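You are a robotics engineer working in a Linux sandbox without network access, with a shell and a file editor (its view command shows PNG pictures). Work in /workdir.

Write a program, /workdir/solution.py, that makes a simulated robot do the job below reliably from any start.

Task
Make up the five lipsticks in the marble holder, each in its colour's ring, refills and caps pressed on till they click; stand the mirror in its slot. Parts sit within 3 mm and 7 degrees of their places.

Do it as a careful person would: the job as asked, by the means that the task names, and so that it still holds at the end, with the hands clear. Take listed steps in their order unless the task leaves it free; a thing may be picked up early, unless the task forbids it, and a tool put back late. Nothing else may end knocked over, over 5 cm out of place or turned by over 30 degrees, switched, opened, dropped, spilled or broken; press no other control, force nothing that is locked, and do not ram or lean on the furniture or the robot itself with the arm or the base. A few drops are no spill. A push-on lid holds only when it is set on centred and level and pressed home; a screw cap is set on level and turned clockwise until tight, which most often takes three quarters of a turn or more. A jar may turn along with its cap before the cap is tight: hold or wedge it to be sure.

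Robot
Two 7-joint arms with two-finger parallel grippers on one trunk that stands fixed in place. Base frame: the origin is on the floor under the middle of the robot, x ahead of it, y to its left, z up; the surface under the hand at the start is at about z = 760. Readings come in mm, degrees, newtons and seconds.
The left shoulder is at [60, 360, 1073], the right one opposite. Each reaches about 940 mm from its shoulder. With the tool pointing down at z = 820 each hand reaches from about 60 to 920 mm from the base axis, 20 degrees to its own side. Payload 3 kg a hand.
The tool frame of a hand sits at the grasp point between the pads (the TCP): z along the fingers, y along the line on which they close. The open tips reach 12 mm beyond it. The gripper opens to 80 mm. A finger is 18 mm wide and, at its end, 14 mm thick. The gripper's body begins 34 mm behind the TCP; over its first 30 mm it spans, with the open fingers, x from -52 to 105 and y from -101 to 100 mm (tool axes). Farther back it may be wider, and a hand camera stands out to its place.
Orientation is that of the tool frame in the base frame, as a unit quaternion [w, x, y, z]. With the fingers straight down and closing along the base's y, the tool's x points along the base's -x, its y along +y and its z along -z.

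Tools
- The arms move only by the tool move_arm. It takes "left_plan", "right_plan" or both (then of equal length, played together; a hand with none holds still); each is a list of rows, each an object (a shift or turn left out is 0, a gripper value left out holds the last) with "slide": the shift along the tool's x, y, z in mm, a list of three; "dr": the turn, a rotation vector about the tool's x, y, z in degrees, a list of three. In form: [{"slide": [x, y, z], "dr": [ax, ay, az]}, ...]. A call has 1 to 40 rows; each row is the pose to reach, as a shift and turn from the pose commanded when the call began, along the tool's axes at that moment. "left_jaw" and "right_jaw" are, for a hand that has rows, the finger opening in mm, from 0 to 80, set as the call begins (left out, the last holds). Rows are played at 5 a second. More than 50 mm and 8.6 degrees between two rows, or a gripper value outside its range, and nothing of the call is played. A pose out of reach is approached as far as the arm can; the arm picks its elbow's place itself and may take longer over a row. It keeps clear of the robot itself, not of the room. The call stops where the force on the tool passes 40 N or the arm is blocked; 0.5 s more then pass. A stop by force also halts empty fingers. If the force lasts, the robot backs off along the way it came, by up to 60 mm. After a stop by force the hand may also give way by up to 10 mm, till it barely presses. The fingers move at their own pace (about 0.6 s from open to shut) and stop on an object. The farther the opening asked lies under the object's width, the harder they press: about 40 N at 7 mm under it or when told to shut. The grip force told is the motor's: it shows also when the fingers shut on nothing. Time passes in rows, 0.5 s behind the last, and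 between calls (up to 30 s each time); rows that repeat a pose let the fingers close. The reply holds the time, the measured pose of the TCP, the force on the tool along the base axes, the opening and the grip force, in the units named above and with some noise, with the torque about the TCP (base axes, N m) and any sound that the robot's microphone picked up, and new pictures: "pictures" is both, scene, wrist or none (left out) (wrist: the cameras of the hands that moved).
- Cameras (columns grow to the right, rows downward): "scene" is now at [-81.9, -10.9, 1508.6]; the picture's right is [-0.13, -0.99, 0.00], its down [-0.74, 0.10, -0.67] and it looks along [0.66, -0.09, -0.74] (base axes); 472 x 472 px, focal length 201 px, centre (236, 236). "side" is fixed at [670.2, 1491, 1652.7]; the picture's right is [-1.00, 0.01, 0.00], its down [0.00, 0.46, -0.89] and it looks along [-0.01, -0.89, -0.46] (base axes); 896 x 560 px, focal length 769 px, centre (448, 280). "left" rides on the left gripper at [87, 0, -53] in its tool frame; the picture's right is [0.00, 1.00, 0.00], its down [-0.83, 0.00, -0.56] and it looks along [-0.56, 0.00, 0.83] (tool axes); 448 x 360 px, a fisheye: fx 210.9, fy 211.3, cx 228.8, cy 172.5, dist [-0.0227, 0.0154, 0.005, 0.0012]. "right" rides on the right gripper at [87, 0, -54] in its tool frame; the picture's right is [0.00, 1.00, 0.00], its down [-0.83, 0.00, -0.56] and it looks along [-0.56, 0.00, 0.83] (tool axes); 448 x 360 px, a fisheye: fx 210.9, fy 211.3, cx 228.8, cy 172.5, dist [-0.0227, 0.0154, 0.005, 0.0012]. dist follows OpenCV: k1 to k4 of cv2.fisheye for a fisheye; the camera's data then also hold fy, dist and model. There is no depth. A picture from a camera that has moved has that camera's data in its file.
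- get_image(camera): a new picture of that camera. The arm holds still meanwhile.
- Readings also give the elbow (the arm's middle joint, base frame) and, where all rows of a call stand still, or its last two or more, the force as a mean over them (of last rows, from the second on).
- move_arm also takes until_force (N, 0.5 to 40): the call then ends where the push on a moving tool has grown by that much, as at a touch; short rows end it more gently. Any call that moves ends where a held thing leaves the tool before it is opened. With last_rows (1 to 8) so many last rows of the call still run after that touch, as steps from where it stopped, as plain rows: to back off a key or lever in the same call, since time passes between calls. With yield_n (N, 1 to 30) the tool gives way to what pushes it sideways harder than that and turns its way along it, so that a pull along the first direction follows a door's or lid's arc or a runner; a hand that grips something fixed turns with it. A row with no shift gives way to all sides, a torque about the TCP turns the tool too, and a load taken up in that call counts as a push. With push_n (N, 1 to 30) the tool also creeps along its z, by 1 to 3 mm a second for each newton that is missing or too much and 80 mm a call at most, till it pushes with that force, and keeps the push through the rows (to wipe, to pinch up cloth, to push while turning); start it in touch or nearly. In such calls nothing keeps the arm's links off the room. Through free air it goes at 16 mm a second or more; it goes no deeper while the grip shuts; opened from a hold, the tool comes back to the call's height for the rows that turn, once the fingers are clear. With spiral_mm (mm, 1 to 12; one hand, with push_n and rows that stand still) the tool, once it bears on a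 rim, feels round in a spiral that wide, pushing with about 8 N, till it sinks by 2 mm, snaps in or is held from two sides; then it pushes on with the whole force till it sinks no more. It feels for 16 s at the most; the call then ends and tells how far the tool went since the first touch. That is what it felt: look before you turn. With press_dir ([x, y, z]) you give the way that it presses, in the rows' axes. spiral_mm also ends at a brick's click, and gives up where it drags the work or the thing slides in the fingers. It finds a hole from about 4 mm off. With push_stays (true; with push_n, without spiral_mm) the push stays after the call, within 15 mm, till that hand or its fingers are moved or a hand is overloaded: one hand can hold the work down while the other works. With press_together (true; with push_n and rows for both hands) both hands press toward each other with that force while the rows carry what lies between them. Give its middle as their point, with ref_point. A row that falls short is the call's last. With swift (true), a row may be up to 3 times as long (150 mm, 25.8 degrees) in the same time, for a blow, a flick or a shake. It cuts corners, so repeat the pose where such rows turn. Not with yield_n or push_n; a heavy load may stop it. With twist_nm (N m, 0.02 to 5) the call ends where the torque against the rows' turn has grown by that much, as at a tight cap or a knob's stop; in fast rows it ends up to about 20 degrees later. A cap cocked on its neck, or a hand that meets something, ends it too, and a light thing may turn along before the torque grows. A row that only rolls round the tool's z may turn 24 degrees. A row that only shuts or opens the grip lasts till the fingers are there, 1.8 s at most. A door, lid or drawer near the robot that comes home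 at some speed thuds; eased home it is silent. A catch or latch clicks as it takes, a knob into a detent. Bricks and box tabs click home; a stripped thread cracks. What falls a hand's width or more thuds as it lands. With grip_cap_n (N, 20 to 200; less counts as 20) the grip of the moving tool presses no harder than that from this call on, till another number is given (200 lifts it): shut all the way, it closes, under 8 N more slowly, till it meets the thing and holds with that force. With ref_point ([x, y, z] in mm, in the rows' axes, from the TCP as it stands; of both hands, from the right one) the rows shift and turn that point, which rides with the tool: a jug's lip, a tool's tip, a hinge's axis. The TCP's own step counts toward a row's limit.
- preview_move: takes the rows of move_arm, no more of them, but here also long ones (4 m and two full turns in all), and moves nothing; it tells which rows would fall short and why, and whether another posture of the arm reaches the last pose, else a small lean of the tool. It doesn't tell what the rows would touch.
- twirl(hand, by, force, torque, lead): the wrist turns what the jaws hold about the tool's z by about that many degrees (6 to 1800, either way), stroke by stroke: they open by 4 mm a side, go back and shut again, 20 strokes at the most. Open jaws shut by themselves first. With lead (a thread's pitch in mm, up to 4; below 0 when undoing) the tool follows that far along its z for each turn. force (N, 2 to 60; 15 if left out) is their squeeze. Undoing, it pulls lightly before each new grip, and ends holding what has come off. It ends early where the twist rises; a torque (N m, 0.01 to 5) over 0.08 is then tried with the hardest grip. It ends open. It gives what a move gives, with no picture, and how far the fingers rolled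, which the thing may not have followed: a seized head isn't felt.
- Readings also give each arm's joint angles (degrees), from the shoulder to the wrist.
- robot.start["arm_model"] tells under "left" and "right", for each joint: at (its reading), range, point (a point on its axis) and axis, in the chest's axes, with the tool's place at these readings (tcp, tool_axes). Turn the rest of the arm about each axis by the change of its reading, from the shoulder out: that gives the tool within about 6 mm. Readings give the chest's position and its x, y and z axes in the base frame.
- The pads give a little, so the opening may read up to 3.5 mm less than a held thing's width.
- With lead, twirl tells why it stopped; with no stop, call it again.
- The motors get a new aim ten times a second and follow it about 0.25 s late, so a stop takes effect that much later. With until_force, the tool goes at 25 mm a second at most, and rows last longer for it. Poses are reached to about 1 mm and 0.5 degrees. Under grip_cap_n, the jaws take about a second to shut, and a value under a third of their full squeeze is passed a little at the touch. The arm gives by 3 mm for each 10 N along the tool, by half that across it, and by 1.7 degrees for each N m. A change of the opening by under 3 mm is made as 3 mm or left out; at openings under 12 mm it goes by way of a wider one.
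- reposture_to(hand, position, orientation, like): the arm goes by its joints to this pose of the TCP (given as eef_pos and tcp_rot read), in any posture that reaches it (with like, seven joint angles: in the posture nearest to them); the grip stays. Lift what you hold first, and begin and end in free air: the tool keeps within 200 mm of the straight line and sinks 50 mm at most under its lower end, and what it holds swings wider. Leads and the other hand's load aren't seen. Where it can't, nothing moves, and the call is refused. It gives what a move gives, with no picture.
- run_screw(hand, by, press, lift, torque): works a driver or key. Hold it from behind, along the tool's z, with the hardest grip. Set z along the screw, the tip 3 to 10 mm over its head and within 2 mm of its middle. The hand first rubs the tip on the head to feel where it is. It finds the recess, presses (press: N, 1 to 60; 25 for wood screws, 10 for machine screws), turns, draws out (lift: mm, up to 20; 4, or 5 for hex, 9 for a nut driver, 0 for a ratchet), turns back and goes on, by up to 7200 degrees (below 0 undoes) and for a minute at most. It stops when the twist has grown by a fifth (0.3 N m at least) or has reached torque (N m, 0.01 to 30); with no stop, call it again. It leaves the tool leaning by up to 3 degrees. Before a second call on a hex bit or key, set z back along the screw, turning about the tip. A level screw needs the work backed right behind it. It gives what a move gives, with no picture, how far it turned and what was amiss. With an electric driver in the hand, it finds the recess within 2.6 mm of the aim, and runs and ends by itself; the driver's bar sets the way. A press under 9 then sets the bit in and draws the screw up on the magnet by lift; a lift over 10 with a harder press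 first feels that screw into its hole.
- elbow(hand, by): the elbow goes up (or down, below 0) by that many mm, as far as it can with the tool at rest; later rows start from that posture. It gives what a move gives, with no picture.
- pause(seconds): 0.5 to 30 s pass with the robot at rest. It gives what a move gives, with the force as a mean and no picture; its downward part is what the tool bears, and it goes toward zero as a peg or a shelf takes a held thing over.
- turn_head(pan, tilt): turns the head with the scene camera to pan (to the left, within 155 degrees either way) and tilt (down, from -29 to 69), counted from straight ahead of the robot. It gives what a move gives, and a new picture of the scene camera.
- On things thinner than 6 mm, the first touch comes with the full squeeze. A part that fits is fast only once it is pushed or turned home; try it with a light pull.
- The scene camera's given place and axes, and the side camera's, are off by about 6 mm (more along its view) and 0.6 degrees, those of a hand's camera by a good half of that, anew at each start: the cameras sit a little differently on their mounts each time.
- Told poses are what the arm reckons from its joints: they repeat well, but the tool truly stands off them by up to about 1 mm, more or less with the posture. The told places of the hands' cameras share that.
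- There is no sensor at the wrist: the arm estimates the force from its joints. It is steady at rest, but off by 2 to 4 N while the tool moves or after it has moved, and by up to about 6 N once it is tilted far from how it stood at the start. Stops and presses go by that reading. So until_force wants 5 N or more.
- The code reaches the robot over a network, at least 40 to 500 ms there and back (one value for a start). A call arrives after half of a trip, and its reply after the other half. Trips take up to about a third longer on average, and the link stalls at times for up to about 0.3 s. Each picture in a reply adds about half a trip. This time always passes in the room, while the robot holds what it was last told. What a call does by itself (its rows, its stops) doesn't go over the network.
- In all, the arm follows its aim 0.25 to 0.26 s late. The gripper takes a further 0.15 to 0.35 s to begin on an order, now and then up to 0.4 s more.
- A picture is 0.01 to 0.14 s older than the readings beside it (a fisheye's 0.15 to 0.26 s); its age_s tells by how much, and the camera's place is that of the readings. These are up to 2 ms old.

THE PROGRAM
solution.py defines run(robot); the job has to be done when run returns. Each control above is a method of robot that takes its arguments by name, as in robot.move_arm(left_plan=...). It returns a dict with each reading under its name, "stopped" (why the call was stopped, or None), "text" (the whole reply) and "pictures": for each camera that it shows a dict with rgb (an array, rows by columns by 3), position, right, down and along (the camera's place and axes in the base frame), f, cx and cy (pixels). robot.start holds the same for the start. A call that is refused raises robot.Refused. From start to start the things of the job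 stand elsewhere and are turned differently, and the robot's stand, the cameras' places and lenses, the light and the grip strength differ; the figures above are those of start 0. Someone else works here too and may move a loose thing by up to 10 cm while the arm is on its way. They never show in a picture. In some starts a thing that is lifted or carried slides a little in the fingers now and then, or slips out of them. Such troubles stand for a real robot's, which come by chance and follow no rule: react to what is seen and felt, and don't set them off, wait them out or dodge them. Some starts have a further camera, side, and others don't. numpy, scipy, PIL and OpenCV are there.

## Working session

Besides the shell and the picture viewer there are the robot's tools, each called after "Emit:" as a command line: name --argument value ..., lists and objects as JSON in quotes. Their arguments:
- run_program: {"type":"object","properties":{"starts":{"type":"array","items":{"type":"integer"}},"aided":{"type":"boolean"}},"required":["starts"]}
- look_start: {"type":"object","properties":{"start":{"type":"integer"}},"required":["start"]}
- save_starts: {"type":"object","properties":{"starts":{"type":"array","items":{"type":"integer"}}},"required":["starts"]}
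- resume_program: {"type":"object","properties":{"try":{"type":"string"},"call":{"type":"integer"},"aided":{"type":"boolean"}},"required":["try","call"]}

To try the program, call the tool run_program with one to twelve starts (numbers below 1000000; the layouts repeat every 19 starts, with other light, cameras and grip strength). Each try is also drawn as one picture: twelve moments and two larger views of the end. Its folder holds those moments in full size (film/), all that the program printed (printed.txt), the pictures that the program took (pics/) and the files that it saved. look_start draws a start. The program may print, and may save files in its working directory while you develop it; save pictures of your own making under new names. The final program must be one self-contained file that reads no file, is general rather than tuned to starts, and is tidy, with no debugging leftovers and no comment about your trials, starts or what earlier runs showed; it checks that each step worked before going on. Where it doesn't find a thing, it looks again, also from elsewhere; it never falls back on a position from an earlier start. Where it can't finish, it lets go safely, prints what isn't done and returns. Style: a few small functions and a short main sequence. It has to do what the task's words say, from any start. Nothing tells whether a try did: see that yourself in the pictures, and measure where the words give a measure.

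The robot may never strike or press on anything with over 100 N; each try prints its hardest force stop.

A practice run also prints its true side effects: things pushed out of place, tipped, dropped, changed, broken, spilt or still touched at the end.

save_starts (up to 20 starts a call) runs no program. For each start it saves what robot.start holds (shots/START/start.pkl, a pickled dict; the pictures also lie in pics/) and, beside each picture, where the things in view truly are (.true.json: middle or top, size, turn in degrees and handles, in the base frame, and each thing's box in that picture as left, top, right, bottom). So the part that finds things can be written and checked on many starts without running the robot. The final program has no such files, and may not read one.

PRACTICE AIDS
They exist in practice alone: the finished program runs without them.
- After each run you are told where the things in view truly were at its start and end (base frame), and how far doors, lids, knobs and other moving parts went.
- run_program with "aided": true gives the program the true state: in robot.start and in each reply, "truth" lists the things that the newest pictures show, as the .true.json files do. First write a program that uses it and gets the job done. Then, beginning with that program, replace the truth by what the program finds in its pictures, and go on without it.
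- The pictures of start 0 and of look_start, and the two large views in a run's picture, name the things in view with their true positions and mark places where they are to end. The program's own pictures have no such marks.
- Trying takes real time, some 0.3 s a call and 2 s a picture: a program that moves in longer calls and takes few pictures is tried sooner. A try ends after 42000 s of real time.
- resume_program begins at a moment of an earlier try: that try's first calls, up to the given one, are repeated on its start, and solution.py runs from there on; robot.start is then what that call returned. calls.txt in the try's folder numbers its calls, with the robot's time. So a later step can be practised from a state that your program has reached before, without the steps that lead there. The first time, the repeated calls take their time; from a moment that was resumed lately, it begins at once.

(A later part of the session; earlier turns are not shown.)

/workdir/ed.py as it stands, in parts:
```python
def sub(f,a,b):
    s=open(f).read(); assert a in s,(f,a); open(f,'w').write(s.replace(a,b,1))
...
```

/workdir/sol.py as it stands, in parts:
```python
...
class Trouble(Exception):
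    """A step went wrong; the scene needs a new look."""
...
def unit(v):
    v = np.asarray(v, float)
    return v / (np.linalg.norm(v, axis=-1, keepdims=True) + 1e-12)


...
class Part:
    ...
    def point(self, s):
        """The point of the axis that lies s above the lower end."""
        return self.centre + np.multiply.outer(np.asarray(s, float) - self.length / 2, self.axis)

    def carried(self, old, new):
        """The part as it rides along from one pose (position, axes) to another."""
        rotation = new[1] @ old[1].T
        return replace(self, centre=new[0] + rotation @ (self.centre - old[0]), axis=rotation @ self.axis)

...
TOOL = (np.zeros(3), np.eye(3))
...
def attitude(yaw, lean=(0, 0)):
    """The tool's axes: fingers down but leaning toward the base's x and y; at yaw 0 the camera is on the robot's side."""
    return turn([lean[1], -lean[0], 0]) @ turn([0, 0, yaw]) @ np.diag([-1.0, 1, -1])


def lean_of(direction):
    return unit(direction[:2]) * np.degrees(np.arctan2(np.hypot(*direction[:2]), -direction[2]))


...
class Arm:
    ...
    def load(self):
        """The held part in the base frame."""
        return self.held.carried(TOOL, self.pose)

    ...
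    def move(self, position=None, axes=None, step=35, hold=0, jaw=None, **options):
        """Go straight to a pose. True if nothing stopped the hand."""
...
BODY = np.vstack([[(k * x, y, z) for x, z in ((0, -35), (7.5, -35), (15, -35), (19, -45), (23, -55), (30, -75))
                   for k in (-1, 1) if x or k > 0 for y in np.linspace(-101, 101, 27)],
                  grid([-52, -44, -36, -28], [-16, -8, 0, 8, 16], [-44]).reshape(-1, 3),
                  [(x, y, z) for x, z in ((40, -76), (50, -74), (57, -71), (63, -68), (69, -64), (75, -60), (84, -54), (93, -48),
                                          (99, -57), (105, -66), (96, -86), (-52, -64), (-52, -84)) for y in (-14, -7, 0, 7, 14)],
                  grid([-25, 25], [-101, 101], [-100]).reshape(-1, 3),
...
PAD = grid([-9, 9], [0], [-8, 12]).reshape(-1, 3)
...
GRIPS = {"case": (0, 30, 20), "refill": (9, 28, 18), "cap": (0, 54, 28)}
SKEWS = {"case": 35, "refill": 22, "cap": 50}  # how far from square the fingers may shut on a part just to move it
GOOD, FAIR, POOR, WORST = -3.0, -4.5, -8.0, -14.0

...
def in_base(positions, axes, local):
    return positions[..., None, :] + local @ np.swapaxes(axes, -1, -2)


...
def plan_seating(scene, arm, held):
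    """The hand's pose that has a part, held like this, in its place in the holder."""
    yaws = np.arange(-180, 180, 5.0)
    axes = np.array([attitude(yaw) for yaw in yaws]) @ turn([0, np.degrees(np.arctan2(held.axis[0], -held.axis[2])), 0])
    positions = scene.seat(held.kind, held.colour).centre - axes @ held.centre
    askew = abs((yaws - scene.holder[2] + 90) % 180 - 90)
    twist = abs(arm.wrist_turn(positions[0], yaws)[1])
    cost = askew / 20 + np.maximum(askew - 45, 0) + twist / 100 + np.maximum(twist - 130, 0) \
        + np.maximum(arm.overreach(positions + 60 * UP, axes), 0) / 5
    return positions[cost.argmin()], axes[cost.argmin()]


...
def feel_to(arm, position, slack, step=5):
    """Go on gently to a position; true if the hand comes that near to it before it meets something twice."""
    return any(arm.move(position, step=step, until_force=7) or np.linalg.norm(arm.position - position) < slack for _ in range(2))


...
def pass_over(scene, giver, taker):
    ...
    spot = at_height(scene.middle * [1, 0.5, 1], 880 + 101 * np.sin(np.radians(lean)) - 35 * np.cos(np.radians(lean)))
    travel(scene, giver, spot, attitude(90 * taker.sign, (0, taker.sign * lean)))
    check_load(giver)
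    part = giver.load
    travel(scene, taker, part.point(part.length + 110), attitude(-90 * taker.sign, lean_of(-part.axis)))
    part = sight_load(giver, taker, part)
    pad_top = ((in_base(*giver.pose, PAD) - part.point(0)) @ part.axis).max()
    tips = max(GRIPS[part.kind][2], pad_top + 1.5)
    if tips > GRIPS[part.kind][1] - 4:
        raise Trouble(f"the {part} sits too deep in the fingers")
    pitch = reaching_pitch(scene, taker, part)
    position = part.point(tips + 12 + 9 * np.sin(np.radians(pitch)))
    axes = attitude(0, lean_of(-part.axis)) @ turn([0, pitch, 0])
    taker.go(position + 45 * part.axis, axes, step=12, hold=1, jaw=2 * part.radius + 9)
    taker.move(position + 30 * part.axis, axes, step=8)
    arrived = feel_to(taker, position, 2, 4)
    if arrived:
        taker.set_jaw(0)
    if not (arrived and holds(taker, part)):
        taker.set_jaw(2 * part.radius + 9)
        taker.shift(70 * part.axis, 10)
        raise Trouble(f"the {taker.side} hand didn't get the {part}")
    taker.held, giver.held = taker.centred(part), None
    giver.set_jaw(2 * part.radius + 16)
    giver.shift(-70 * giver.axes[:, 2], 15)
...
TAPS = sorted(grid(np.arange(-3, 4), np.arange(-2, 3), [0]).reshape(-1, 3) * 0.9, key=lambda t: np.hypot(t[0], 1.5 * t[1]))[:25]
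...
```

```bash
cd /workdir && cat t_giver.py t_giver2.py lg3.py t_taps2.py dev_restore.py dev_tail.py; ls runs | tail -30
```

```text
import glob,re,numpy as np
rows=[]
for f in sorted(sum((glob.glob(f'runs/{r}_start*/log.txt') for r in ('022','023','026','027','028','03?')),[])):
    L=open(f).read().split('\n'); cur=None; n=-1
    for i,l in enumerate(L):
        if l.startswith('=='): cur=l.split()
        if l.startswith('in giver'):
            n+=1
            b=[np.array([float(x) for x in s.split()]) for s in re.findall(r'\[([^\]]*)\]',l)]
            touch=0; w=None; held=''
            for m in L[i+1:i+30]:
                if 'stopped in row' in m and w is None: touch+=1
                if "_jaw': 0.0" in m and w is None: w=re.search(r' w ([\d.]+) ([\d.]+)',m).groups()
                if m.startswith(('held','TROUBLE')): held=re.sub(r'\s+',' ',m)[-34:]; break
            rows.append((f[5:16],n,cur[1],cur[2],b[0],b[1],float(l.split()[-1]),touch,w,held))
print(len(rows))
for k in ('refill','cap','case'):
    R=[r for r in rows if r[3]==k]; a=np.array([[*r[4],*r[5],r[6]] for r in R]); print(k,len(R),np.median(a,0).round(2),a.std(0).round(2))
for r in rows:
    if abs(r[4][2])>3.5 or abs(r[5][2])>0.13 or r[7]: print(*r)
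import sys,pickle,itertools,numpy as np,cv2
from sol import *
def load(name,n):
    d=pickle.load(open(f'runs/{name}/dump.pkl','rb')); st=d['state']
    N=[x for x in st['notes'] if x['tag']=='giver'][n]
    views=[]
    for p in d['pics'][N['pic']-1:N['pic']+1]:
        e=Eye(); e.mount,e.white=st[p['side']]; views.append(View(p,e,p['opening']))
    part=Part(**N['held']).carried(TOOL,N['pose'])
    for view,finger in itertools.product(views,np.split(in_base(*N['pose'],fingers(N['opening']-2)),2)): hide(view,finger)
    return N,views,part
def draw(views,parts):
    out=[]
    for v in views:
        x,y=v.project(parts[0].centre); x,y=int(x),int(y); S=4
        im=cv2.resize(np.ascontiguousarray(v.picture['rgb'][:,:,::-1]),None,fx=S,fy=S,interpolation=cv2.INTER_CUBIC)
        for p,c in zip(parts,((0,255,0),(0,255,255),(255,255,0))):
            for pts in outline(p,0):
                h=cv2.convexHull(np.round(np.stack(v.project(pts),-1)*S+S/2).astype(np.int32)); cv2.polylines(im,[h],True,c,1)
        out.append(im[(y-55)*S:(y+55)*S,(x-40)*S:(x+40)*S])
    return np.hstack(out)
if __name__=='__main__':
    ims=[]
    for a in sys.argv[1:]:
        name,n=a.split(':'); N,views,part=load(name,int(n)); axes=N['pose'][1]
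        patch=Patch(views,part.colour,part.centre,1.0,least=0)
        f=patch.fit_free(part,np.eye(3),np.cross([axes[:,1]],part.axis))
        g=patch.fit_free(part,np.eye(3),np.zeros((0,3)))
        for p in (patch.rated(part),f,g): print(a,((p.centre-part.centre)@axes).round(1),((p.axis-part.axis)@axes).round(2),round(p.gain),round(p.quality,2))
        ims.append(draw(views,[part,f]))
    cv2.imwrite('v/a.png',np.hstack(ims))
import sys,re
# one short line per try: notable things only
for name in sys.argv[1:]:
    out=[]; taps=[]; cur=''; n=0; first=0
    def flush():
        global n,first
        if taps:
            n+=1; first+=len(taps)==1
            if len(taps)>1: out.append(f'{cur} {len(taps)} taps '+' '.join(taps[:3])+' .. '+taps[-1]+' '+held)
        taps.clear()
    held=''
    for l in open(f'runs/{name}/log.txt'):
        l=re.sub(r'\s+',' ',l.strip()).replace('[ ','[').replace(' ]',']')
        if l.startswith('=='):
            flush(); w=l.split()+['']*5; cur=f'{w[1]} {w[2]} {w[3]} {w[4][:1]} {w[5]}'
            if w[3] in('pushed',) or w[5] and float(w[5])<-4.5: out.append(cur)
        elif l.startswith('in giver'):
            v=[float(x) for x in l[10:l.index(']')].split()]
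            if max(map(abs,v))>4 or float(l.split()[-1])<.4: out.append(cur+' '+l)
        elif l.startswith('held'):
            held=l[l.index('slid'):l.index('free')] if 'free' in l else l[l.index('slid'):]
            v=[float(x) for x in held[6:held.index(']')].split()]
            if abs(v[2])>5 or abs(v[1])>1.5 or float(held.split()[-1])<.45: out.append(cur+' '+held)
        elif l.startswith('tap'): taps.append(l[4:l.index(']')+1])
        elif l.startswith('seated') and 'case' not in l and 'False' in l: out.append(cur+' NO CLICK')
        elif l.startswith('TROUBLE'): flush(); out.append(cur+' !'+l[8:70])
        elif l.startswith('lean') or l.startswith('hang'): out.append(l)
    flush(); print('---',name,f'{first}/{n} first tap'); print('\n'.join(o[:210] for o in out[:14]))
import glob,re,sys,numpy as np
from sol import TAPS
def vec(s): return np.array([float(x) for x in s.split()])
R=[]
for f in sorted(glob.glob('runs/02[0236789]_start*/log.txt')+glob.glob('runs/03*_start*/log.txt')):
    T=[]; prev=''; cur=None
    for l in open(f):
        if l.startswith('=='): cur=l.split()
        if l.startswith('tap'):
            b=re.findall(r'\[([^\]]*)\]',l); T.append((vec(b[0]),vec(b[2]) if len(b)>2 else np.zeros(3))); side=prev.split()[2]
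        if l.startswith(('seated','TROUBLE','hang')):
            if T and len(cur)>3: R.append((f[5:16],cur[2],cur[3],side,len(T),T[0][1],T[-1][0],l.startswith('seated')))
            T=[]
        prev=l
for run in sorted({r[0][:3] for r in R}):
    for k in ('case','refill','cap'):
        n=np.array([r[4] for r in R if r[0][:3]==run and r[1]==k]); print(run,k,len(n),'first %.2f mean %.1f >8: %d'%((n==1).mean(),n.mean(),(n>8).sum()),end=' | ')
    print()
M=[r for r in R if r[0][:3]>='023']
for name,sel in (('no offset',lambda r:not r[5].any()),('offset',lambda r:r[5].any())):
    n=np.array([r[4] for r in M if sel(r)]); print(name,len(n),(n==1).mean().round(2),n.mean().round(2))
for r in M:
    if r[4]>1 and r[5].any(): print(r[:5],r[5][:2],'tap',TAPS[r[4]-1][:2],r[7])
for k in ('case','refill','cap'):
    for s in 'lr':
        x=np.array([TAPS[r[4]-1][:2]+r[5][:2] for r in R if r[1]==k and r[3]==s and r[4]>1 and r[7]]); 
        if len(x): print(k,s,len(x),x.mean(0).round(2),x.std(0).round(2))


def restore(robot, name, index):
    import pickle
    state = pickle.load(open(f'/workdir/runs/{name}/dump.pkl', 'rb'))['state']
    scene, arms = Scene(), {side: Arm(robot, side) for side in ("left", "right")}
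    vars(scene).update(state['scenes'][index])
    scene.parts = [Part(**p) for p in scene.parts]
    scene.mirror = np.array([*scene.mirror[:3], 765, 0])
    scene.heights = scene.heights.astype(float)
    scene.clutter = gaps_around(TABLE + np.where(scene.heights > 150, 285, scene.heights))
    for side, arm in arms.items():
        arm.eye.mount, arm.eye.white = state[side]
    return scene, arms


# ---- development only
import pickle as _pickle, time as _time, traceback as _tb
np.set_printoptions(suppress=True, linewidth=200)
_LOG = open('log.txt', 'w')
def dbg(*a):
    print(*[np.round(x, 2) if isinstance(x, (np.ndarray, float, np.floating)) else x for x in a], file=_LOG, flush=True)
class _Spy:
    def __init__(s, robot): s._r = robot; s.start = robot.start; s.Refused = robot.Refused; s.n = 0; s.pics = []
    def __getattr__(s, name):
        def call(**k):
            r = getattr(s._r, name)(**k); s.n += 1
            extra = [l for l in r['text'].split('\n') if l and not l.startswith(('left_', 'right_', 'chest', 'head', 'clock', 'left joints', 'right joints', 'pictures', 'stops so'))]
            o = {a: v for a, v in k.items() if 'plan' not in a and a != 'pictures'}
            line = [f'  #{s.n}', name if name != 'move_arm' else '', f"t{r.get('clock')}"]
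            for side in ('left', 'right'):
                if (side + '_plan' in k or k.get('hand') == side) and side + '_eef_pos' in r:
                    line += [side[0], len(k.get(side + '_plan', [])), r[side + '_eef_pos'], 'F', r[side + '_contact_force'], 'w', r[side + '_opening'], r[side + '_finger_force'], 'q', np.round(r[side + '_joint angles']).astype(int)]
            for side, p in (r.get('pictures') or {}).items():
                s.pics.append(dict(p, side=side, call=s.n, opening=r.get(side + '_opening'), tcp=r.get(side + '_eef_pos'), rot=r.get(side + '_tcp_rot'))); line.append(f'pic{len(s.pics)-1}')
            dbg(*line, o or '', *[e.replace('the force on the tool changed by as much as was asked; the commanded pose now lies on the row', 'touch')[:160] for e in extra])
            return r
        return call
def snapshot(scene, arms):
    d = {k: v for k, v in vars(scene).items() if k != 'clutter'}
    d['parts'] = [dict(vars(p)) for p in scene.parts]; d['heights'] = scene.heights.astype(np.float16)
    d['placed'] = list(scene.placed); d['clicked'] = list(scene.clicked); d['stands'] = dict(scene.stands); d['tried'] = list(scene.tried); d['trays'] = dict(scene.trays)
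    STATE.setdefault('scenes', []).append(d); dbg('snapshot', len(STATE['scenes']) - 1)
    for a in arms.values(): STATE[a.side] = (a.eye.mount, a.eye.white)
def note(tag, arm, **more):
    STATE.setdefault('notes', []).append(dict(more, tag=tag, side=arm.side, pic=len(arm.robot.pics) - 1, pose=arm.pose, opening=arm.opening, held=arm.held and dict(vars(arm.held))))
_run = run
STATE = {}
def run(robot):
    spy = _Spy(robot); t = _time.process_time()
    try: _run(spy)
    except Exception:
        dbg(_tb.format_exc()); print('CRASH', _tb.format_exc().splitlines()[-1])
    finally:
        dbg('cpu', _time.process_time() - t)
        _pickle.dump(dict(pics=spy.pics, state=STATE), open('dump.pkl', 'wb'))
023_start40
023_start41
023_start46
023_start50
023_start52
023_start70
024_start39
025_start39
026_start57
026_start58
026_start61
026_start62
026_start63
026_start69
026_start71
027_start59
027_start60
027_start64
027_start65
027_start66
027_start67
027_start68
028_start72
028_start73
028_start74
028_start75
028_start84
028_start85
028_start89
029_start72
```

```bash
cd /workdir && export OMP_NUM_THREADS=1 OPENBLAS_NUM_THREADS=1 && python3 t_giver.py; grep -n "in giver" runs/028_start72/log.txt | sed -n 9p; n=$(grep -n "in giver" runs/028_start72/log.txt | sed -n 9p | cut -d: -f1); sed -n "$((n-25)),$((n+30))p" runs/028_start72/log.txt | cut -c1-260
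```

```text
342
refill 165 [ 0.37  0.12 -0.32  0.    0.    0.01  0.82] [1.07 0.84 0.81 0.   0.   0.03 0.05]
cap 168 [ 0.28 -0.06 -0.54  0.    0.    0.02  0.52] [1.4  0.98 1.27 0.   0.   0.03 0.06]
case 9 [ 0.46 -0.53 -0.66  0.    0.    0.    0.63] [0.95 0.97 0.79 0.   0.   0.03 0.13]
023_start39 6 pink cap [ 3.71  1.61 -9.2 ] [ 0.   -0.   -0.02] 0.53 0 ('21.2', '28.2') 7 -1.05 0.03] [ 0.07 -0. 0. ] 0.79
026_start63 0 purple refill [-1.21  1.3   1.75] [ 0.02 -0.    0.15] 0.72 0 ('15.2', '31.0') -1. ] slid [ 0.01 -0.19 1.97] 0.83
027_start59 9 pink cap [-0.58 -1.21 -7.5 ] [ 0.02  0.   -0.19] 0.53 2 None  left hand didn't get the pink cap
028_start72 8 purple cap [ 1.06 -0.34 -7.09] [ 0.02  0.   -0.22] 0.68 1 ('21.8', '44.3')  -0. -1.] slid [0. 0.86 1.1 ] 0.59
966:in giver [ 1.06 -0.34 -7.09] [ 0.02  0.   -0.22] 0.68
seated orange cap True
  #658  t1600.7 r 14 [401.3, -2.4, 920.1] F [-1.9, -0.7, 2.4] w 79.7 0.1 q [ 53   5  -7 138   1  38  54] pic165 {'right_jaw': 80.0}
holder [430.17  -6.13  82.14] [0.07 0.16 0.02] 0.86
  option pink cap passed -10.41
  option purple cap passed -0.49
== purple cap passed right -0.49 None
snapshot 22
  #659  t1605.8 r 11 [382.9, -209.5, 919.0] F [0.8, 0.7, 2.0] w 79.7 0.1 q [ 47 -18 -25 163 -13  34 -43] 
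  #660  t1607.1 r 3 [385.5, -211.1, 899.8] F [-1.7, 0.7, 1.0] w 79.7 0.0 q [ 48 -14 -26 163 -13  30 -43] pic166 {'right_jaw': 80.0}
  #661  t1610.1 r 11 [385.0, -208.7, 900.1] F [1.1, -0.8, 1.4] w 79.7 0.1 q [ 41 -15 -20 166   6  24  20] 
  #662  t1611.3 r 3 [386.5, -210.1, 874.9] F [-1.9, -0.5, 2.1] w 79.7 0.1 q [ 44 -10 -22 166  11  18  16] pic167 {'right_jaw': 80.0}
sight purple cap [ 398.36 -203.1   776.  ] [1.   0.01 0.  ] moved [0.6  1.59 0.  ] q 0.53 0.9 0.52 0.67
grasp [ 95.7  -91.34  13.3   -9.97   0.     6.02] -0.36 [ 384.67 -204.17  785.92] 0.27 [1.3  5.71] 34.0
  #663 preview_move tNone  every row is in reach
  #664  t1614.6 r 2 [384.2, -206.2, 875.1] F [-1.5, -1.3, 2.3] w 34.3 0.1 q [ 43  -9 -19 166   6  20  18] {'right_jaw': 34.0}
  #665  t1618.3 r 14 [383.9, -206.5, 808.0] F [-0.7, 0.3, 1.2] w 34.3 0.1 q [ 46   8 -14 162  44   9 -11] {'until_force': 7}
  #666  t1620.7 r 9 [384.5, -203.8, 786.0] F [0.6, -0.8, 2.9] w 34.3 0.1 q [ 41  13  -6 158  56   7 -21] {'until_force': 7}
  #667  t1622.7 r 5 [384.5, -203.8, 785.9] F [0.7, -0.7, 2.7] w 21.1 43.7 q [ 42  13  -6 158  56   7 -21] {'right_jaw': 0.0}
  #668  t1623.9 r 3 [384.0, -206.7, 807.6] F [0.3, 0.5, 0.4] w 21.1 44.3 q [ 46   8 -13 162  44   9 -11] 
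  #669  t1625.3 r 4 [384.5, -206.0, 870.0] F [1.8, -1.3, -0.1] w 21.1 43.9 q [ 44  -8 -20 166   7  18  18] 
  #670  t1626.2 r 1 [385.0, -206.8, 899.8] F [-0.3, -1.1, 1.3] w 21.1 44.1 q [ 43 -15 -21 166   0  25  23] 
  #671  t1629.4 r 13 [429.4, -3.5, 927.9] F [-1.2, -0.3, 2.2] w 21.1 44.0 q [  91    6  -52  142   90   38 -128] 
  #672  t1631.5 l 7 [429.3, 111.6, 1025.9] F [-0.7, -1.3, -1.0] w 37.7 0.0 q [  22  -18    2  152   65   47 -113] 
  #673  t1632.9 l 4 [429.4, 64.5, 980.3] F [0.2, -1.6, -1.3] w 79.7 0.0 q [  26   -9    5  149   75   40 -120] pic168 {'left_jaw': 80.0}
  #674  t1636.3 l 14 [430.3, 64.9, 980.8] F [1.4, -0.4, -0.2] w 79.7 0.0 q [ 24  -9   7 149  76  40 -30] pic169 {'left_jaw': 80.0}
in giver [ 1.06 -0.34 -7.09] [ 0.02  0.   -0.22] 0.68
  #675  t1637.9 l 4 [430.1, 38.5, 983.5] F [0.5, -1.1, -0.6] w 31.0 0.1 q [ 25  -8  13 146  56  33  -9] {'left_jaw': 31.0}
  #676  t1639.0 l 2 [429.3, 31.0, 970.5] F [0.4, -0.2, -1.1] w 31.0 0.1 q [ 26  -5  13 145  59  32 -11] 
  #677  t1641.5 l 8 [429.8, 17.1, 949.1] F [0.3, -1.9, 0.5] w 31.0 0.1 q [ 27  -1  14 144  63  28 -14] {'until_force': 7} stopped in row 8 (left hand): the force on the tool changed by as much as was asked (hand on the other arm); the commanded pose now lies o
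  #678  t1642.5 l 2 [430.5, 15.7, 947.9] F [-1.1, 0.8, 4.1] w 31.0 0.0 q [ 27   0  14 143  64  28 -14] {'until_force': 7}
  #679  t1644.5 l 5 [430.2, 15.9, 948.1] F [-1.1, 0.6, 2.9] w 21.8 44.3 q [ 27   0  14 143  64  28 -14] {'left_jaw': 0.0}
  #680  t1646.6 r 5 [429.4, -5.2, 925.6] F [-0.6, -2.1, -1.1] w 38.2 0.1 q [  90    7  -52  142   92   40 -129] {'right_jaw': 38.0}
  #681  t1648.2 r 5 [429.9, -53.8, 975.7] F [1.4, 1.9, 2.4] w 38.2 0.0 q [  85  -12  -52  148   70   31 -117] 
  #682  t1651.4 r 9 [410.4, -338.2, 1079.8] F [-1.2, 0.8, 1.4] w 38.2 0.0 q [ 28 -39 -22 151 -15  66 -73] 
  #683  t1653.0 l 5 [445.7, 35.2, 908.0] F [0.5, -0.1, 0.3] w 21.6 44.7 q [ 30   8  10 136  -2  37  27] 
  #684  t1654.2 l 3 [445.7, 35.4, 898.9] F [0.2, -0.5, 0.5] w 21.6 44.2 q [ 30   9  10 136  -3  36  27] pic170 
  #685  t1657.6 l 13 [446.3, 36.0, 901.0] F [0.4, -0.5, 0.6] w 21.6 44.1 q [ 22   9  18 136  -4  35 -52] pic171 
holder [431.22  -7.95  82.45] [ 1.06 -1.82  0.31] 0.88
held [ 0.39  0.   15.77] [-0. -0. -1.] slid [0.   0.86 1.1 ] 0.59
  #686  t1658.6 l 1 [446.9, 34.0, 909.6] F [-0.5, 0.0, 1.5] w 21.6 43.9 q [ 22   8  18 136  -4  36 -52] 
  #687  t1659.4 l 1 [447.3, 33.6, 902.7] F [0.2, 0.4, 2.6] w 21.6 44.2 q [ 22   9  18 136  -5  36 -52] 
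  #688  t1660.2 l 1 [446.6, 34.7, 895.5] F [0.8, -0.2, 1.8] w 21.6 44.3 q [ 22  10  18 136  -5  34 -52] 
  #689  t1668.8 l 40 [446.5, 34.3, 844.0] F [0.0, -0.1, 0.5] w 21.6 43.6 q [ 23  17  16 136 -10  28 -48] {'until_force': 7} stopped in row 40 (left hand): touch's line, as far along as the tool got
tap [ 0.27 -0.41  2.12] [ 0.  -0.1  0.5] 21.6
  #690  t1670.2 l 4 [446.6, 34.1, 843.6] F [-1.3, 0.6, 6.0] w 21.6 43.8 q [ 23  17  16 136 -10  28 -48] 
  #691  t1671.6 l 4 [446.5, 34.0, 843.2] F [-2.6, 1.7, 10.7] w 21.6 43.7 q [ 23  17  16 136 -10  28 -48] 
  #692  t1673.0 l 4 [446.7, 34.0, 843.0] F [-4.0, 3.0, 15.5] w 21.6 44.2 q [ 23  17  16 136 -10  28 -48] 
  #693  t1674.5 l 4 [446.7, 34.3, 842.0] F [-4.9, 4.0, 20.2] w 21.6 43.9 q [ 23  17  16 136 -10  28 -48]  heard: snap
pressed 10.0 -2.0 [-5.06  4.05 20.26] True
  #694  t1675.5 l 2 [446.3, 34.7, 842.3] F [-0.7, 0.0, 2.6] w 21.6 44.4 q [ 23  17  16 136 -10  28 -48] 
  #695  t1677.5 l 5 [446.5, 34.8, 842.2] F [1.4, 0.5, 1.6] w 30.5 0.1 q [ 23  17  16 136 -10  28 -48] {'left_jaw': 30.6}
  #696  t1679.1 l 4 [447.1, 34.4, 919.2] F [-0.2, -1.0, -0.8] w 30.5 0.0 q [ 21   7  19 136  -3  38 -53] 
seated purple cap True
  #697  t1682.3 l 13 [401.0, -3.7, 919.9] F [2.2, -0.7, -0.1] w 79.9 0.1 q [ 30   5  17 137  -3  38  42] pic172 {'left_jaw': 80.0}
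holder [430.98  -7.85  82.45] [-0.24  0.1   0.  ] 0.75
TROUBLE the purple cap doesn't show in the holder
```

```bash
cd /workdir && cat src/h_survey.py
```

```text
# ---------------------------------------------------------------- getting about and looking

LOOKOUTS = [(540, 0, 1040), (430, 100, 1080), (650, 60, 1080)]
# Views as a shift from the holder (y toward the arm's side), a height and a yaw.
RING_VIEWS = [(0, 0, 990, 0), (0, 0, 890, 30), (0, 0, 890, -50), (0, 0, 890, -130)]
TRAY_VIEWS = [(60, 150, 980, -170), (60, 330, 1040, -170), (20, 270, 1000, -90), (70, 250, 980, 0),
              (70, 430, 1070, 0), (-40, 330, 1040, 0), (-40, 150, 980, 0), (0, 0, 990, 0)]


def clear_height(scene, arm, poses, least):
    """The lowest height at which the hand and its load stay well clear of other things in all these poses."""
    positions, axes = (np.array(column) for column in zip(*poses))
    below = mirrored(grid([0], [0, 25, 50], [12, 45]).reshape(-1, 3))
    load = np.vstack([TIP, *(outline(arm.held) if arm.held else [])])
    for z in np.arange(least, HIGH, 10):
        raised = at_level(positions, z)
        tips = in_base(raised, axes, below)
        rooms = (scene.clutter_gap(tips) - 5, scene.gap(tips + 15 * UP), scene.gap(in_base(raised, axes, load)),
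                 body_room(scene, arm, raised, axes))
        if min(room.min() for room in rooms) > 9:
            return z
    return HIGH


def travel(scene, arm, position, axes, **options):
    """Go up, across and down to a pose, or to the lowest clear place above it."""
    position = at_height(position, clear_height(scene, arm, [(position, axes)], position[2]) + 30 * arm.has_mirror)
    way = [arm.pose, *arm.path(arm.pose, (position, axes), 15)]
    near = np.linalg.norm((position - arm.position)[:2]) < 15 and angle_between(arm.axes, axes) < 10
    across = np.linalg.norm((position - arm.position)[:2]) > 40 or arm.held or arm.has_mirror
    z = 0 if near else clear_height(scene, arm, way, arm.transit if across else 900) + 30 * arm.has_mirror
    if arm.position[2] < z - 5:
        arm.go(at_height(arm.position, z))
    if position[2] < z - 5:
        arm.go(at_height(position, z), axes)
    arm.go(position, axes, **options)


def look_from(scene, arm, position, axes):
    jaw = None if arm.held or arm.has_mirror else 80
    travel(scene, arm, arm.within_reach(position, axes), axes, jaw=jaw, hold=2, pictures="wrist")
    return arm.view()


def park(scene, arm):
    """Take the hand out of the other one's way, and untwist the arm there."""
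    spot = np.array([min(scene.middle[0], 600) - 20, arm.sign * max(arm.sign * scene.middle[1] + 330, 300), HIGH])
    if np.linalg.norm(arm.position - spot) > 50:
        travel(scene, arm, spot, attitude(-90 * arm.sign))
    arm.untwist(spot + 40 * UP, attitude(-90 * arm.sign))


def tour(scene, arm, stops):
    poses = [(at_height(scene.middle, z) + [x, arm.sign * y, 0], attitude(arm.sign * yaw)) for x, y, z, yaw in stops]
    return [arm.look(arm.within_reach(position, axes), axes) for position, axes in poses]


def find_holder(scene, arm):
    """Search for the holder from above."""
    views = []
    for spot in LOOKOUTS:
        arm.go(at_height(arm.position, max(arm.position[2], 1040)))
        views.append(arm.look(np.multiply(spot, [1, arm.sign, 1.0]), attitude(0)))
        holder, score = search_holder(views)
        dbg('search holder', holder, score)
        if score > 0.5:
            scene.holder = holder
            return
    raise Trouble("the holder doesn't show")


def calibrate_eye(scene, arm):
    """Learn how the arm's camera sits and how it sees white."""
    views = tour(scene, arm, RING_VIEWS)
    holder, misfit = calibrate(arm.eye, views, scene.holder)
    dbg('calibrated', holder, misfit, arm.eye.mount)
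    if misfit > 0.5:
        raise Trouble(f"the {arm.side} camera can't be calibrated")
    arm.eye.white = marble_white(views[1:], holder)
    scene.holder, _ = calibrate(arm.eye, [View(view.picture, arm.eye, 80) for view in views], holder)


def survey(scene, arm, reach=130):
    """Find the tray on the arm's side, the parts within reach of its rim, the mirror and all else; each time from new places."""
    shift = np.random.default_rng(scene.surveys).uniform([-20, -25, 0, -12], [20, 0, 15, 12]) * (arm.side in scene.trays)
    scene.surveys += 1
    arm.go(at_height(arm.position, max(arm.position[2], 980)), jaw=80)
    views = tour(scene, arm, TRAY_VIEWS + shift)
    arm.go(at_height(arm.position, 1040))
    park(scene, arm)
    cells = grid(np.arange(250, 900, CELL), scene.middle[1] + np.sort(arm.sign * np.arange(0, 620, CELL)), [0])[:, :, 0]
    tray, score = search_tray(views, cells)
    dbg('tray', tray, score)
    if score < 0.3:
        raise Trouble(f"the {arm.side} tray doesn't show")
    scene.trays[arm.side] = tray
    for mirror, score in sorted(search_mirror(views, cells, TRAY_FLOOR), key=lambda fit: fit[1]):
        if score > (0.17 if depth_in(tray, at_height(mirror, 0)) > 0 else 0.34):
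            dbg('mirror', mirror, score)
            scene.mirror = mirror
    scene.hide_fixtures(views)
    scene.parts = [part for part in scene.parts if scene.side_of(part.centre) != arm.side]
    scene.parts += find_parts(views, cells, depth_in(tray, cells) > -reach, [tray])
    scene.stands[arm.side] = search_stands(views, tray)
    scene.map_clutter(views, arm.sign)
    dbg(*[f'\n    {p} {p.centre.round(1)} {p.axis.round(2)} {p.quality:.2f} {p.chroma.round(2)}' for p in scene.parts if scene.side_of(p.centre) == arm.side])


def look_twice(scene, arm, position, axes):
    """Two views of what lies under a pose: one with the hand turned aside, the last one from the pose itself."""
    yaw = yaw_and_lean(axes)[0]
    aside = yaw - 80 * np.sign(arm.wrist_turn(position, yaw)[1] + 1e-6)
    return [look_from(scene, arm, at_height(position, max(position[2], arm.transit - 20)), attitude(aside)),
            look_from(scene, arm, position, axes)]


def sight_part(scene, views, part):
    """Renew the pose of a loose part from close views. True if they show it."""
    scene.hide_fixtures(views)
    for other in scene.parts:
        if other is not part:
            hide_part(views, other)
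    rough = Patch(views, part.colour, part.centre, 2.0, 42).fit_resting(part, scene.trays.values(), 3)
    patch = Patch(views, part.colour, rough.centre, 1.1)
    found = patch.fit(rough, scene.trays.values())
    paint, gold, around = patch.shares(found)
    dbg('sight', str(part), found.centre, found.axis, 'moved', found.centre - part.centre, 'q', part.quality, paint, gold, found.quality)
    # From close above, an upright wall may mirror the tray, so that little but the gold shows.
    if found.quality > 0.28 or (found.axis[2] > 0.9 and paint + gold - 2 * around > 0.35):
        part.centre, part.axis = found.centre, found.axis
        return True
    return False


def sight_holder(scene, arm, look):
    """Renew the holder's pose from the views that look takes, and search for it where they miss it. Gives the views."""
    for _ in range(3):
        views = look()
        for name in scene.placed:
            hide_part(views, scene.seat(*name), 1.5)
        holder, score = fit_holder(views, scene.holder)
        dbg('holder', holder, holder - scene.holder, score)
        if score > 0.45:
            scene.holder = holder
            return views
        find_holder(scene, arm)
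    raise Trouble("the holder doesn't show clearly")


def aim_at_holder(scene, arm, goal):
    """Bring the hand over the pose that goal gives for the holder, and give that pose as it is seen from there."""
    def look():
        position, axes = goal()
        return look_twice(scene, arm, at_height(position, arm.transit), axes)
    sight_holder(scene, arm, look)
    return goal()


def read_holder(scene, arm):
    """The parts that stand in the holder, as kind and colour, from a view across its row."""
    def look():
        yaw = scene.holder[2] % 180 - 90
        return [look_from(scene, arm, at_height(scene.holder, TRANSIT) - 30 * heading(yaw), attitude(yaw))]
    if arm.twisted:
        park(scene, arm)
    view, = sight_holder(scene, arm, look)
    note('read', arm, holder=scene.holder, placed=list(scene.placed))
    return [(kind, colour) for colour, ring in zip(COLOURS, place(scene.holder, RINGS))
            for kind in list(PROFILES)[:parts_in_ring(view, colour, ring)]]


def sight_held(arm):
    """Renew the pose of the held part, which may have slid, from the hand's last picture."""
    part, view = arm.load, View(arm.reply["pictures"][arm.side], arm.eye, arm.opening)
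    patch = Patch([view], part.colour, part.centre, 0.9, least=0)
    found = patch.fit_free(part, np.array([part.axis, arm.axes[:, 1]]), np.zeros((0, 3)))
    dbg('held', arm.held.centre, arm.held.axis, 'slid', (found.centre - part.centre) @ arm.axes, found.quality)
    note('held', arm)
    if found.quality < 0.25:
        raise Trouble(f"the {part} doesn't show in the fingers")
    arm.held.centre = arm.held.centre + ((found.centre - part.centre) @ part.axis) * arm.held.axis


def sight_mirror(scene, arm):
    """Renew the mirror's place from close views. Gives its pose, which has a roll where it sits on one corner."""
    foot = HOLE_FLOOR if scene.in_holder(scene.mirror) else TRAY_FLOOR
    position, axes = mirror_grasp(arm, scene.mirror)
    views = look_twice(scene, arm, at_height(position, TRANSIT), axes)
    cells = at_height(position, 0) + grid(*[np.arange(-130, 131, CELL)] * 2, [0])[:, :, 0]
    upright, score = max(search_mirror(views, cells, foot), key=lambda fit: fit[1])
    crooked, other = fit_crooked(views, scene.mirror)
    dbg('mirror', upright, upright - scene.mirror, score, crooked, other)
    note('mirror', arm, mirror=upright)
    if max(score, other) < 0.3:
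        raise Trouble("the mirror isn't where it was")
    mirror = crooked if other > 1.2 * score else upright
    scene.mirror = np.array([*mirror[:3], foot, 0])
    return mirror


def sight_held_mirror(arm, drop):
    """How far the held mirror is off the middle along the tool's x, from the corner that hangs this low under the camera."""
    view, spots = arm.view(), np.arange(20, 60, 0.25)
    gold = view.sample(view.looks("gold"), in_base(*arm.pose, grid(spots, [-1, 0, 1], [drop])[:, :, 0])).max(1)
    slide = spots[np.cumsum(gold - 0.5).argmax()] + 0.7 - MIRROR_HALF
    dbg('hang', drop, 'slide', slide)
    note('heldmirror', arm, drop=drop)
    return slide
```

```bash
cd /workdir && export OMP_NUM_THREADS=1 OPENBLAS_NUM_THREADS=1 && cat > t_gap.py <<'EOF'
import glob,re,pickle,numpy as np
from sol import *
from scipy.spatial.distance import cdist
rows=[]
for f in sorted(sum((glob.glob(f'runs/{r}_start*/log.txt') for r in ('026','027','028')),[])):
    try: st=pickle.load(open(f.replace('log.txt','dump.pkl'),'rb'))['state']
    except Exception as e: continue
    N=[x for x in st.get('notes',[]) if x['tag']=='giver']
    L=[l for l in open(f) if l.startswith('in giver')]
    for n,(x,l) in enumerate(zip(N,L)):
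        b=[np.array([float(v) for v in s.split()]) for s in re.findall(r'\[([^\]]*)\]',l)]
        h=Part(**x['held']); h=replace(h,centre=h.centre+b[0],axis=unit(h.axis+b[1]))
        part=h.carried(TOOL,x['pose'])
        pad_top=((in_base(*x['pose'],PAD)-part.point(0))@part.axis).max()
        tips=max(GRIPS[part.kind][2],pad_top+1.5)
        position=part.point(tips+12); axes=attitude(0,lean_of(-part.axis))
        g=in_base(*x['pose'],BODY)
        # giver body in the taker's frame: those under the taker's rail
        loc=(g-position)@axes
        m=(abs(loc[:,0])<20)&(abs(loc[:,1])<103)
        rows.append((f[5:16],n,part.kind,h.axis.round(2),round(tips,1),round((loc[m,2]+35).min(),1),round(cdist(g,in_base(position,axes,BODY)).min(),1)))
rows.sort(key=lambda r:r[5])
for r in rows[:22]: print(*r)
print(len(rows), np.percentile([r[5] for r in rows],[5,25,50,75]))
EOF
python3 t_gap.py
```

```text
027_start59 9 cap [-0.98  0.   -0.22] 29.6 -15.1 3.7
028_start72 8 cap [-0.98  0.   -0.2 ] 28 -12.6 0.5
027_start67 0 case [-1.    0.   -0.06] 20 3.7 4.3
026_start62 4 refill [-1.   -0.   -0.02] 20.0 3.9 4.1
026_start71 8 cap [-1.    0.   -0.02] 28.7 4.1 4.2
026_start57 4 refill [-1.    0.   -0.03] 18 4.2 4.6
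026_start62 1 refill [-1.    0.   -0.02] 19.1 4.2 4.4
027_start67 9 cap [-1.    0.   -0.01] 28.1 4.8 5.2
028_start72 1 refill [-1.    0.   -0.01] 19.8 4.8 5.1
028_start73 1 case [-1.  0. -0.] 20 5.3 5.4
026_start63 3 refill [-1.  0.  0.] 20.2 5.7 6.0
026_start71 1 refill [-1.  0.  0.] 19.2 5.8 6.0
027_start59 0 refill [-1.    0.    0.01] 19.7 5.8 6.2
027_start65 8 cap [-1.    0.    0.01] 28.2 5.8 6.0
028_start73 3 refill [-1.    0.   -0.01] 18 5.8 5.9
027_start59 1 refill [-1.    0.    0.01] 18.4 5.9 6.0
027_start60 1 refill [-1.  0.  0.] 18 5.9 5.9
026_start69 3 refill [-1.    0.    0.01] 19.0 6.0 6.0
028_start89 7 cap [-1.    0.    0.01] 29.7 6.0 6.1
026_start58 3 refill [-1.    0.    0.01] 18.0 6.1 6.2
027_start65 1 refill [-1.    0.    0.01] 18.5 6.1 6.5
028_start74 2 refill [-1.    0.    0.01] 19.0 6.1 6.5
208 [ 5.735  7.2    9.2   13.3  ]
```

```bash
cd /workdir && export OMP_NUM_THREADS=1 OPENBLAS_NUM_THREADS=1 && cat > t_taps3.py <<'EOF'
import glob,re,sys,numpy as np,collections
from sol import TAPS
def vec(s): return np.array([float(x) for x in s.split()])
R=[]
for f in sorted(glob.glob('runs/028_start*/log.txt')+glob.glob('runs/03*_start*/log.txt')):
    T=[]; prev=''; cur=None
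    for l in open(f):
        if l.startswith('=='): cur=l.split()
        if l.startswith('tap'):
            b=re.findall(r'\[([^\]]*)\]',l); T.append(vec(b[0])); side=prev.split()[2]
        if l.startswith(('seated','TROUBLE','hang')):
            if T and len(cur)>3: R.append((f[5:16],cur[2],cur[3],side,len(T),T,l.startswith('seated')))
            T=[]
        prev=l
for k in ('case','refill','cap'):
    print(k,collections.Counter((r[2],r[4]) for r in R if r[1]==k))
    for r in R:
        if r[1]==k and r[4]>1: print('  ',r[0],r[2],r[3],r[4],'first',r[5][0],'last',r[5][-1],r[6])
    a=np.array([r[5][0] for r in R if r[1]==k and r[4]==1]); print('  ok first',a.mean(0).round(2),a.std(0).round(2))
print(np.array(TAPS)[:10,:2])
EOF
python3 t_taps3.py
```

```text
case Counter({('in', 1): 20, ('in', 3): 4, ('in', 4): 2, ('in', 2): 2, ('passed', 3): 1, ('in', 5): 1, ('passed', 1): 1, ('passed', 9): 1, ('in', 11): 1, ('in', 6): 1, ('in', 8): 1})
   028_start72 passed r 3 first [-0.14 -0.33 16.19] last [ 0.65 -0.25  0.59] True
   028_start72 in l 3 first [-0.08  0.23 15.22] last [ 0.61 -0.33  0.02] True
   028_start73 in l 5 first [ 0.61  0.47 15.4 ] last [0.47 0.65 0.3 ] True
   028_start73 passed l 9 first [-0.11  0.52 18.69] last [0.95 0.42 3.08] True
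   028_start73 in l 11 first [1.000e-02 7.600e-01 1.643e+01] last [1.75 0.57 0.82] True
   028_start74 in l 6 first [ 0.35 -0.56 14.77] last [-0.52 -0.42 -0.33] True
   028_start74 in l 4 first [ 0.88  0.64 15.3 ] last [ 0.2  -0.66 -0.6 ] True
   028_start74 in l 4 first [-0.71 -0.08 16.28] last [ 0.57 -1.27 -0.02] True
   028_start75 in l 3 first [-4.000e-02 -1.000e-02  1.513e+01] last [ 0.2   0.53 -0.17] True
   028_start75 in r 3 first [ 1.44 -0.54 15.1 ] last [ 0.58 -0.15 -0.19] True
   028_start84 in l 8 first [-0.41 -0.15 16.26] last [ 0.71 -0.46  0.57] True
   028_start84 in l 3 first [-0.12  0.58 15.06] last [ 0.61 -0.36 -0.14] True
   028_start85 in l 2 first [ 5.52  0.61 14.06] last [-1.1  -0.61 -1.21] True
   028_start89 in r 2 first [ 0.68 -0.57 15.68] last [-0.37  0.51 -0.11] True
  ok first [-0.13 -0.09 -0.46] [0.51 0.44 0.65]
refill Counter({('passed', 1): 32, ('in', 1): 2, ('passed', 3): 1})
   028_start73 passed l 3 first [-0.78  0.8   9.4 ] last [ 0.6  -0.17  2.5 ] True
  ok first [-0.24 -0.22  1.16] [0.44 0.66 0.71]
cap Counter({('passed', 1): 20, ('passed', 3): 6, ('passed', 8): 4, ('passed', 2): 2, ('passed', 9): 1, ('passed', 4): 1, ('in', 1): 1})
   028_start73 passed r 3 first [-0.37 -0.28 28.41] last [ 0.52 -0.32  1.51] True
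   028_start73 passed l 9 first [-1.    0.96 30.75] last [ 1.39 -0.05  2.86] True
   028_start73 passed r 8 first [ 0.44 -0.09 33.01] last [ 1.29 -1.05  5.31] True
   028_start74 passed l 2 first [-0.65  0.74 27.19] last [0.   0.26 0.39] True
   028_start75 passed r 3 first [-0.48 -1.08 22.28] last [ 1.48  0.19 -4.53] True
   028_start75 passed r 3 first [-0.26 -0.15 29.38] last [0.91 0.33 2.49] True
   028_start75 passed l 2 first [-0.94 -0.1  27.66] last [-0.5   0.48  0.96] True
   028_start84 passed r 4 first [-0.07 -0.28 28.58] last [ 0.42 -0.2   2.58] True
   028_start84 passed l 3 first [-0.21  0.8  28.78] last [ 0.29 -0.46  1.68] True
   028_start84 passed r 3 first [ 0.43 -0.15 28.07] last [-0.03  0.27  1.87] True
   028_start85 passed l 8 first [-5.000e-02  2.000e-02  2.957e+01] last [ 1.32 -0.06  1.77] True
   028_start85 passed r 8 first [ 0.43 -1.15 30.14] last [ 1.02 -0.76  3.34] True
   028_start85 passed l 8 first [ 4.5  -0.17 29.98] last [ 1.06 -0.91  3.7 ] True
   028_start89 passed r 3 first [-0.04  0.29 28.93] last [ 0.69 -0.16  2.73] True
  ok first [-0.21 -0.07  1.21] [0.56 0.52 1.07]
[[ 0.   0. ]
 [-0.9  0. ]
 [ 0.9  0. ]
 [ 0.  -0.9]
 [ 0.   0.9]
 [-0.9 -0.9]
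 [-0.9  0.9]
 [ 0.9 -0.9]
 [ 0.9  0.9]
 [-1.8  0. ]]
```

```bash
cd /workdir && export OMP_NUM_THREADS=1 OPENBLAS_NUM_THREADS=1 && rm -rf src_old7 && cp -r src src_old7 && cat ed.py && python3 - <<'EOF'
from ed import *
sub(J,'''    if tips > GRIPS[part.kind][1] - 4:
        raise Trouble(f"the {part} sits too deep in the fingers")
''','''    if tips > GRIPS[part.kind][1] - 4:
        raise Trouble(f"the {part} sits too deep in the fingers")
    if part.axis @ giver.axes[:, 2] < -0.07:
        raise Trouble(f"the {part} has swung so far in the fingers that the hands would meet")
''')
sub(J,'''    arrived = feel_to(taker, position, 2, 4)
''','''    arrived = taker.move(position, step=4, until_force=7)
''')
sub(G,'''GOOD, FAIR, POOR, WORST''','''AIM = np.array([0.5, 0, 0])  # a correction, in the tool frame, of the aim at a part's place in the holder
GOOD, FAIR, POOR, WORST''')
sub(G,'''centre - axes @ held.centre
    askew''','''centre + axes @ (AIM - held.centre)
    askew''')
EOF
diff -r src src_old7
```

```text
def sub(f,a,b):
    s=open(f).read(); assert a in s,(f,a); open(f,'w').write(s.replace(a,b,1))
def between(f,a,b,new):
    s=open(f).read(); i=s.index(a); j=s.index(b,i) if b else len(s); open(f,'w').write(s[:i]+new+s[j:])
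A,B,C,D,S,F,G,H,J=['/workdir/src/'+n+'.py' for n in 'a_base b_view c_holder d_things e_scene f_arm g_plan h_survey i_job'.split()]
diff -r src/g_plan.py src_old7/g_plan.py
26d25
< AIM = np.array([0.5, 0, 0])  # a correction, in the tool frame, of the aim at a part's place in the holder
276c275
<     positions = scene.seat(held.kind, held.colour).centre + axes @ (AIM - held.centre)
---
>     positions = scene.seat(held.kind, held.colour).centre - axes @ held.centre
diff -r src/i_job.py src_old7/i_job.py
121,122d120
<     if part.axis @ giver.axes[:, 2] < -0.07:
<         raise Trouble(f"the {part} has swung so far in the fingers that the hands would meet")
128c126
<     arrived = taker.move(position, step=4, until_force=7)
---
>     arrived = feel_to(taker, position, 2, 4)
```

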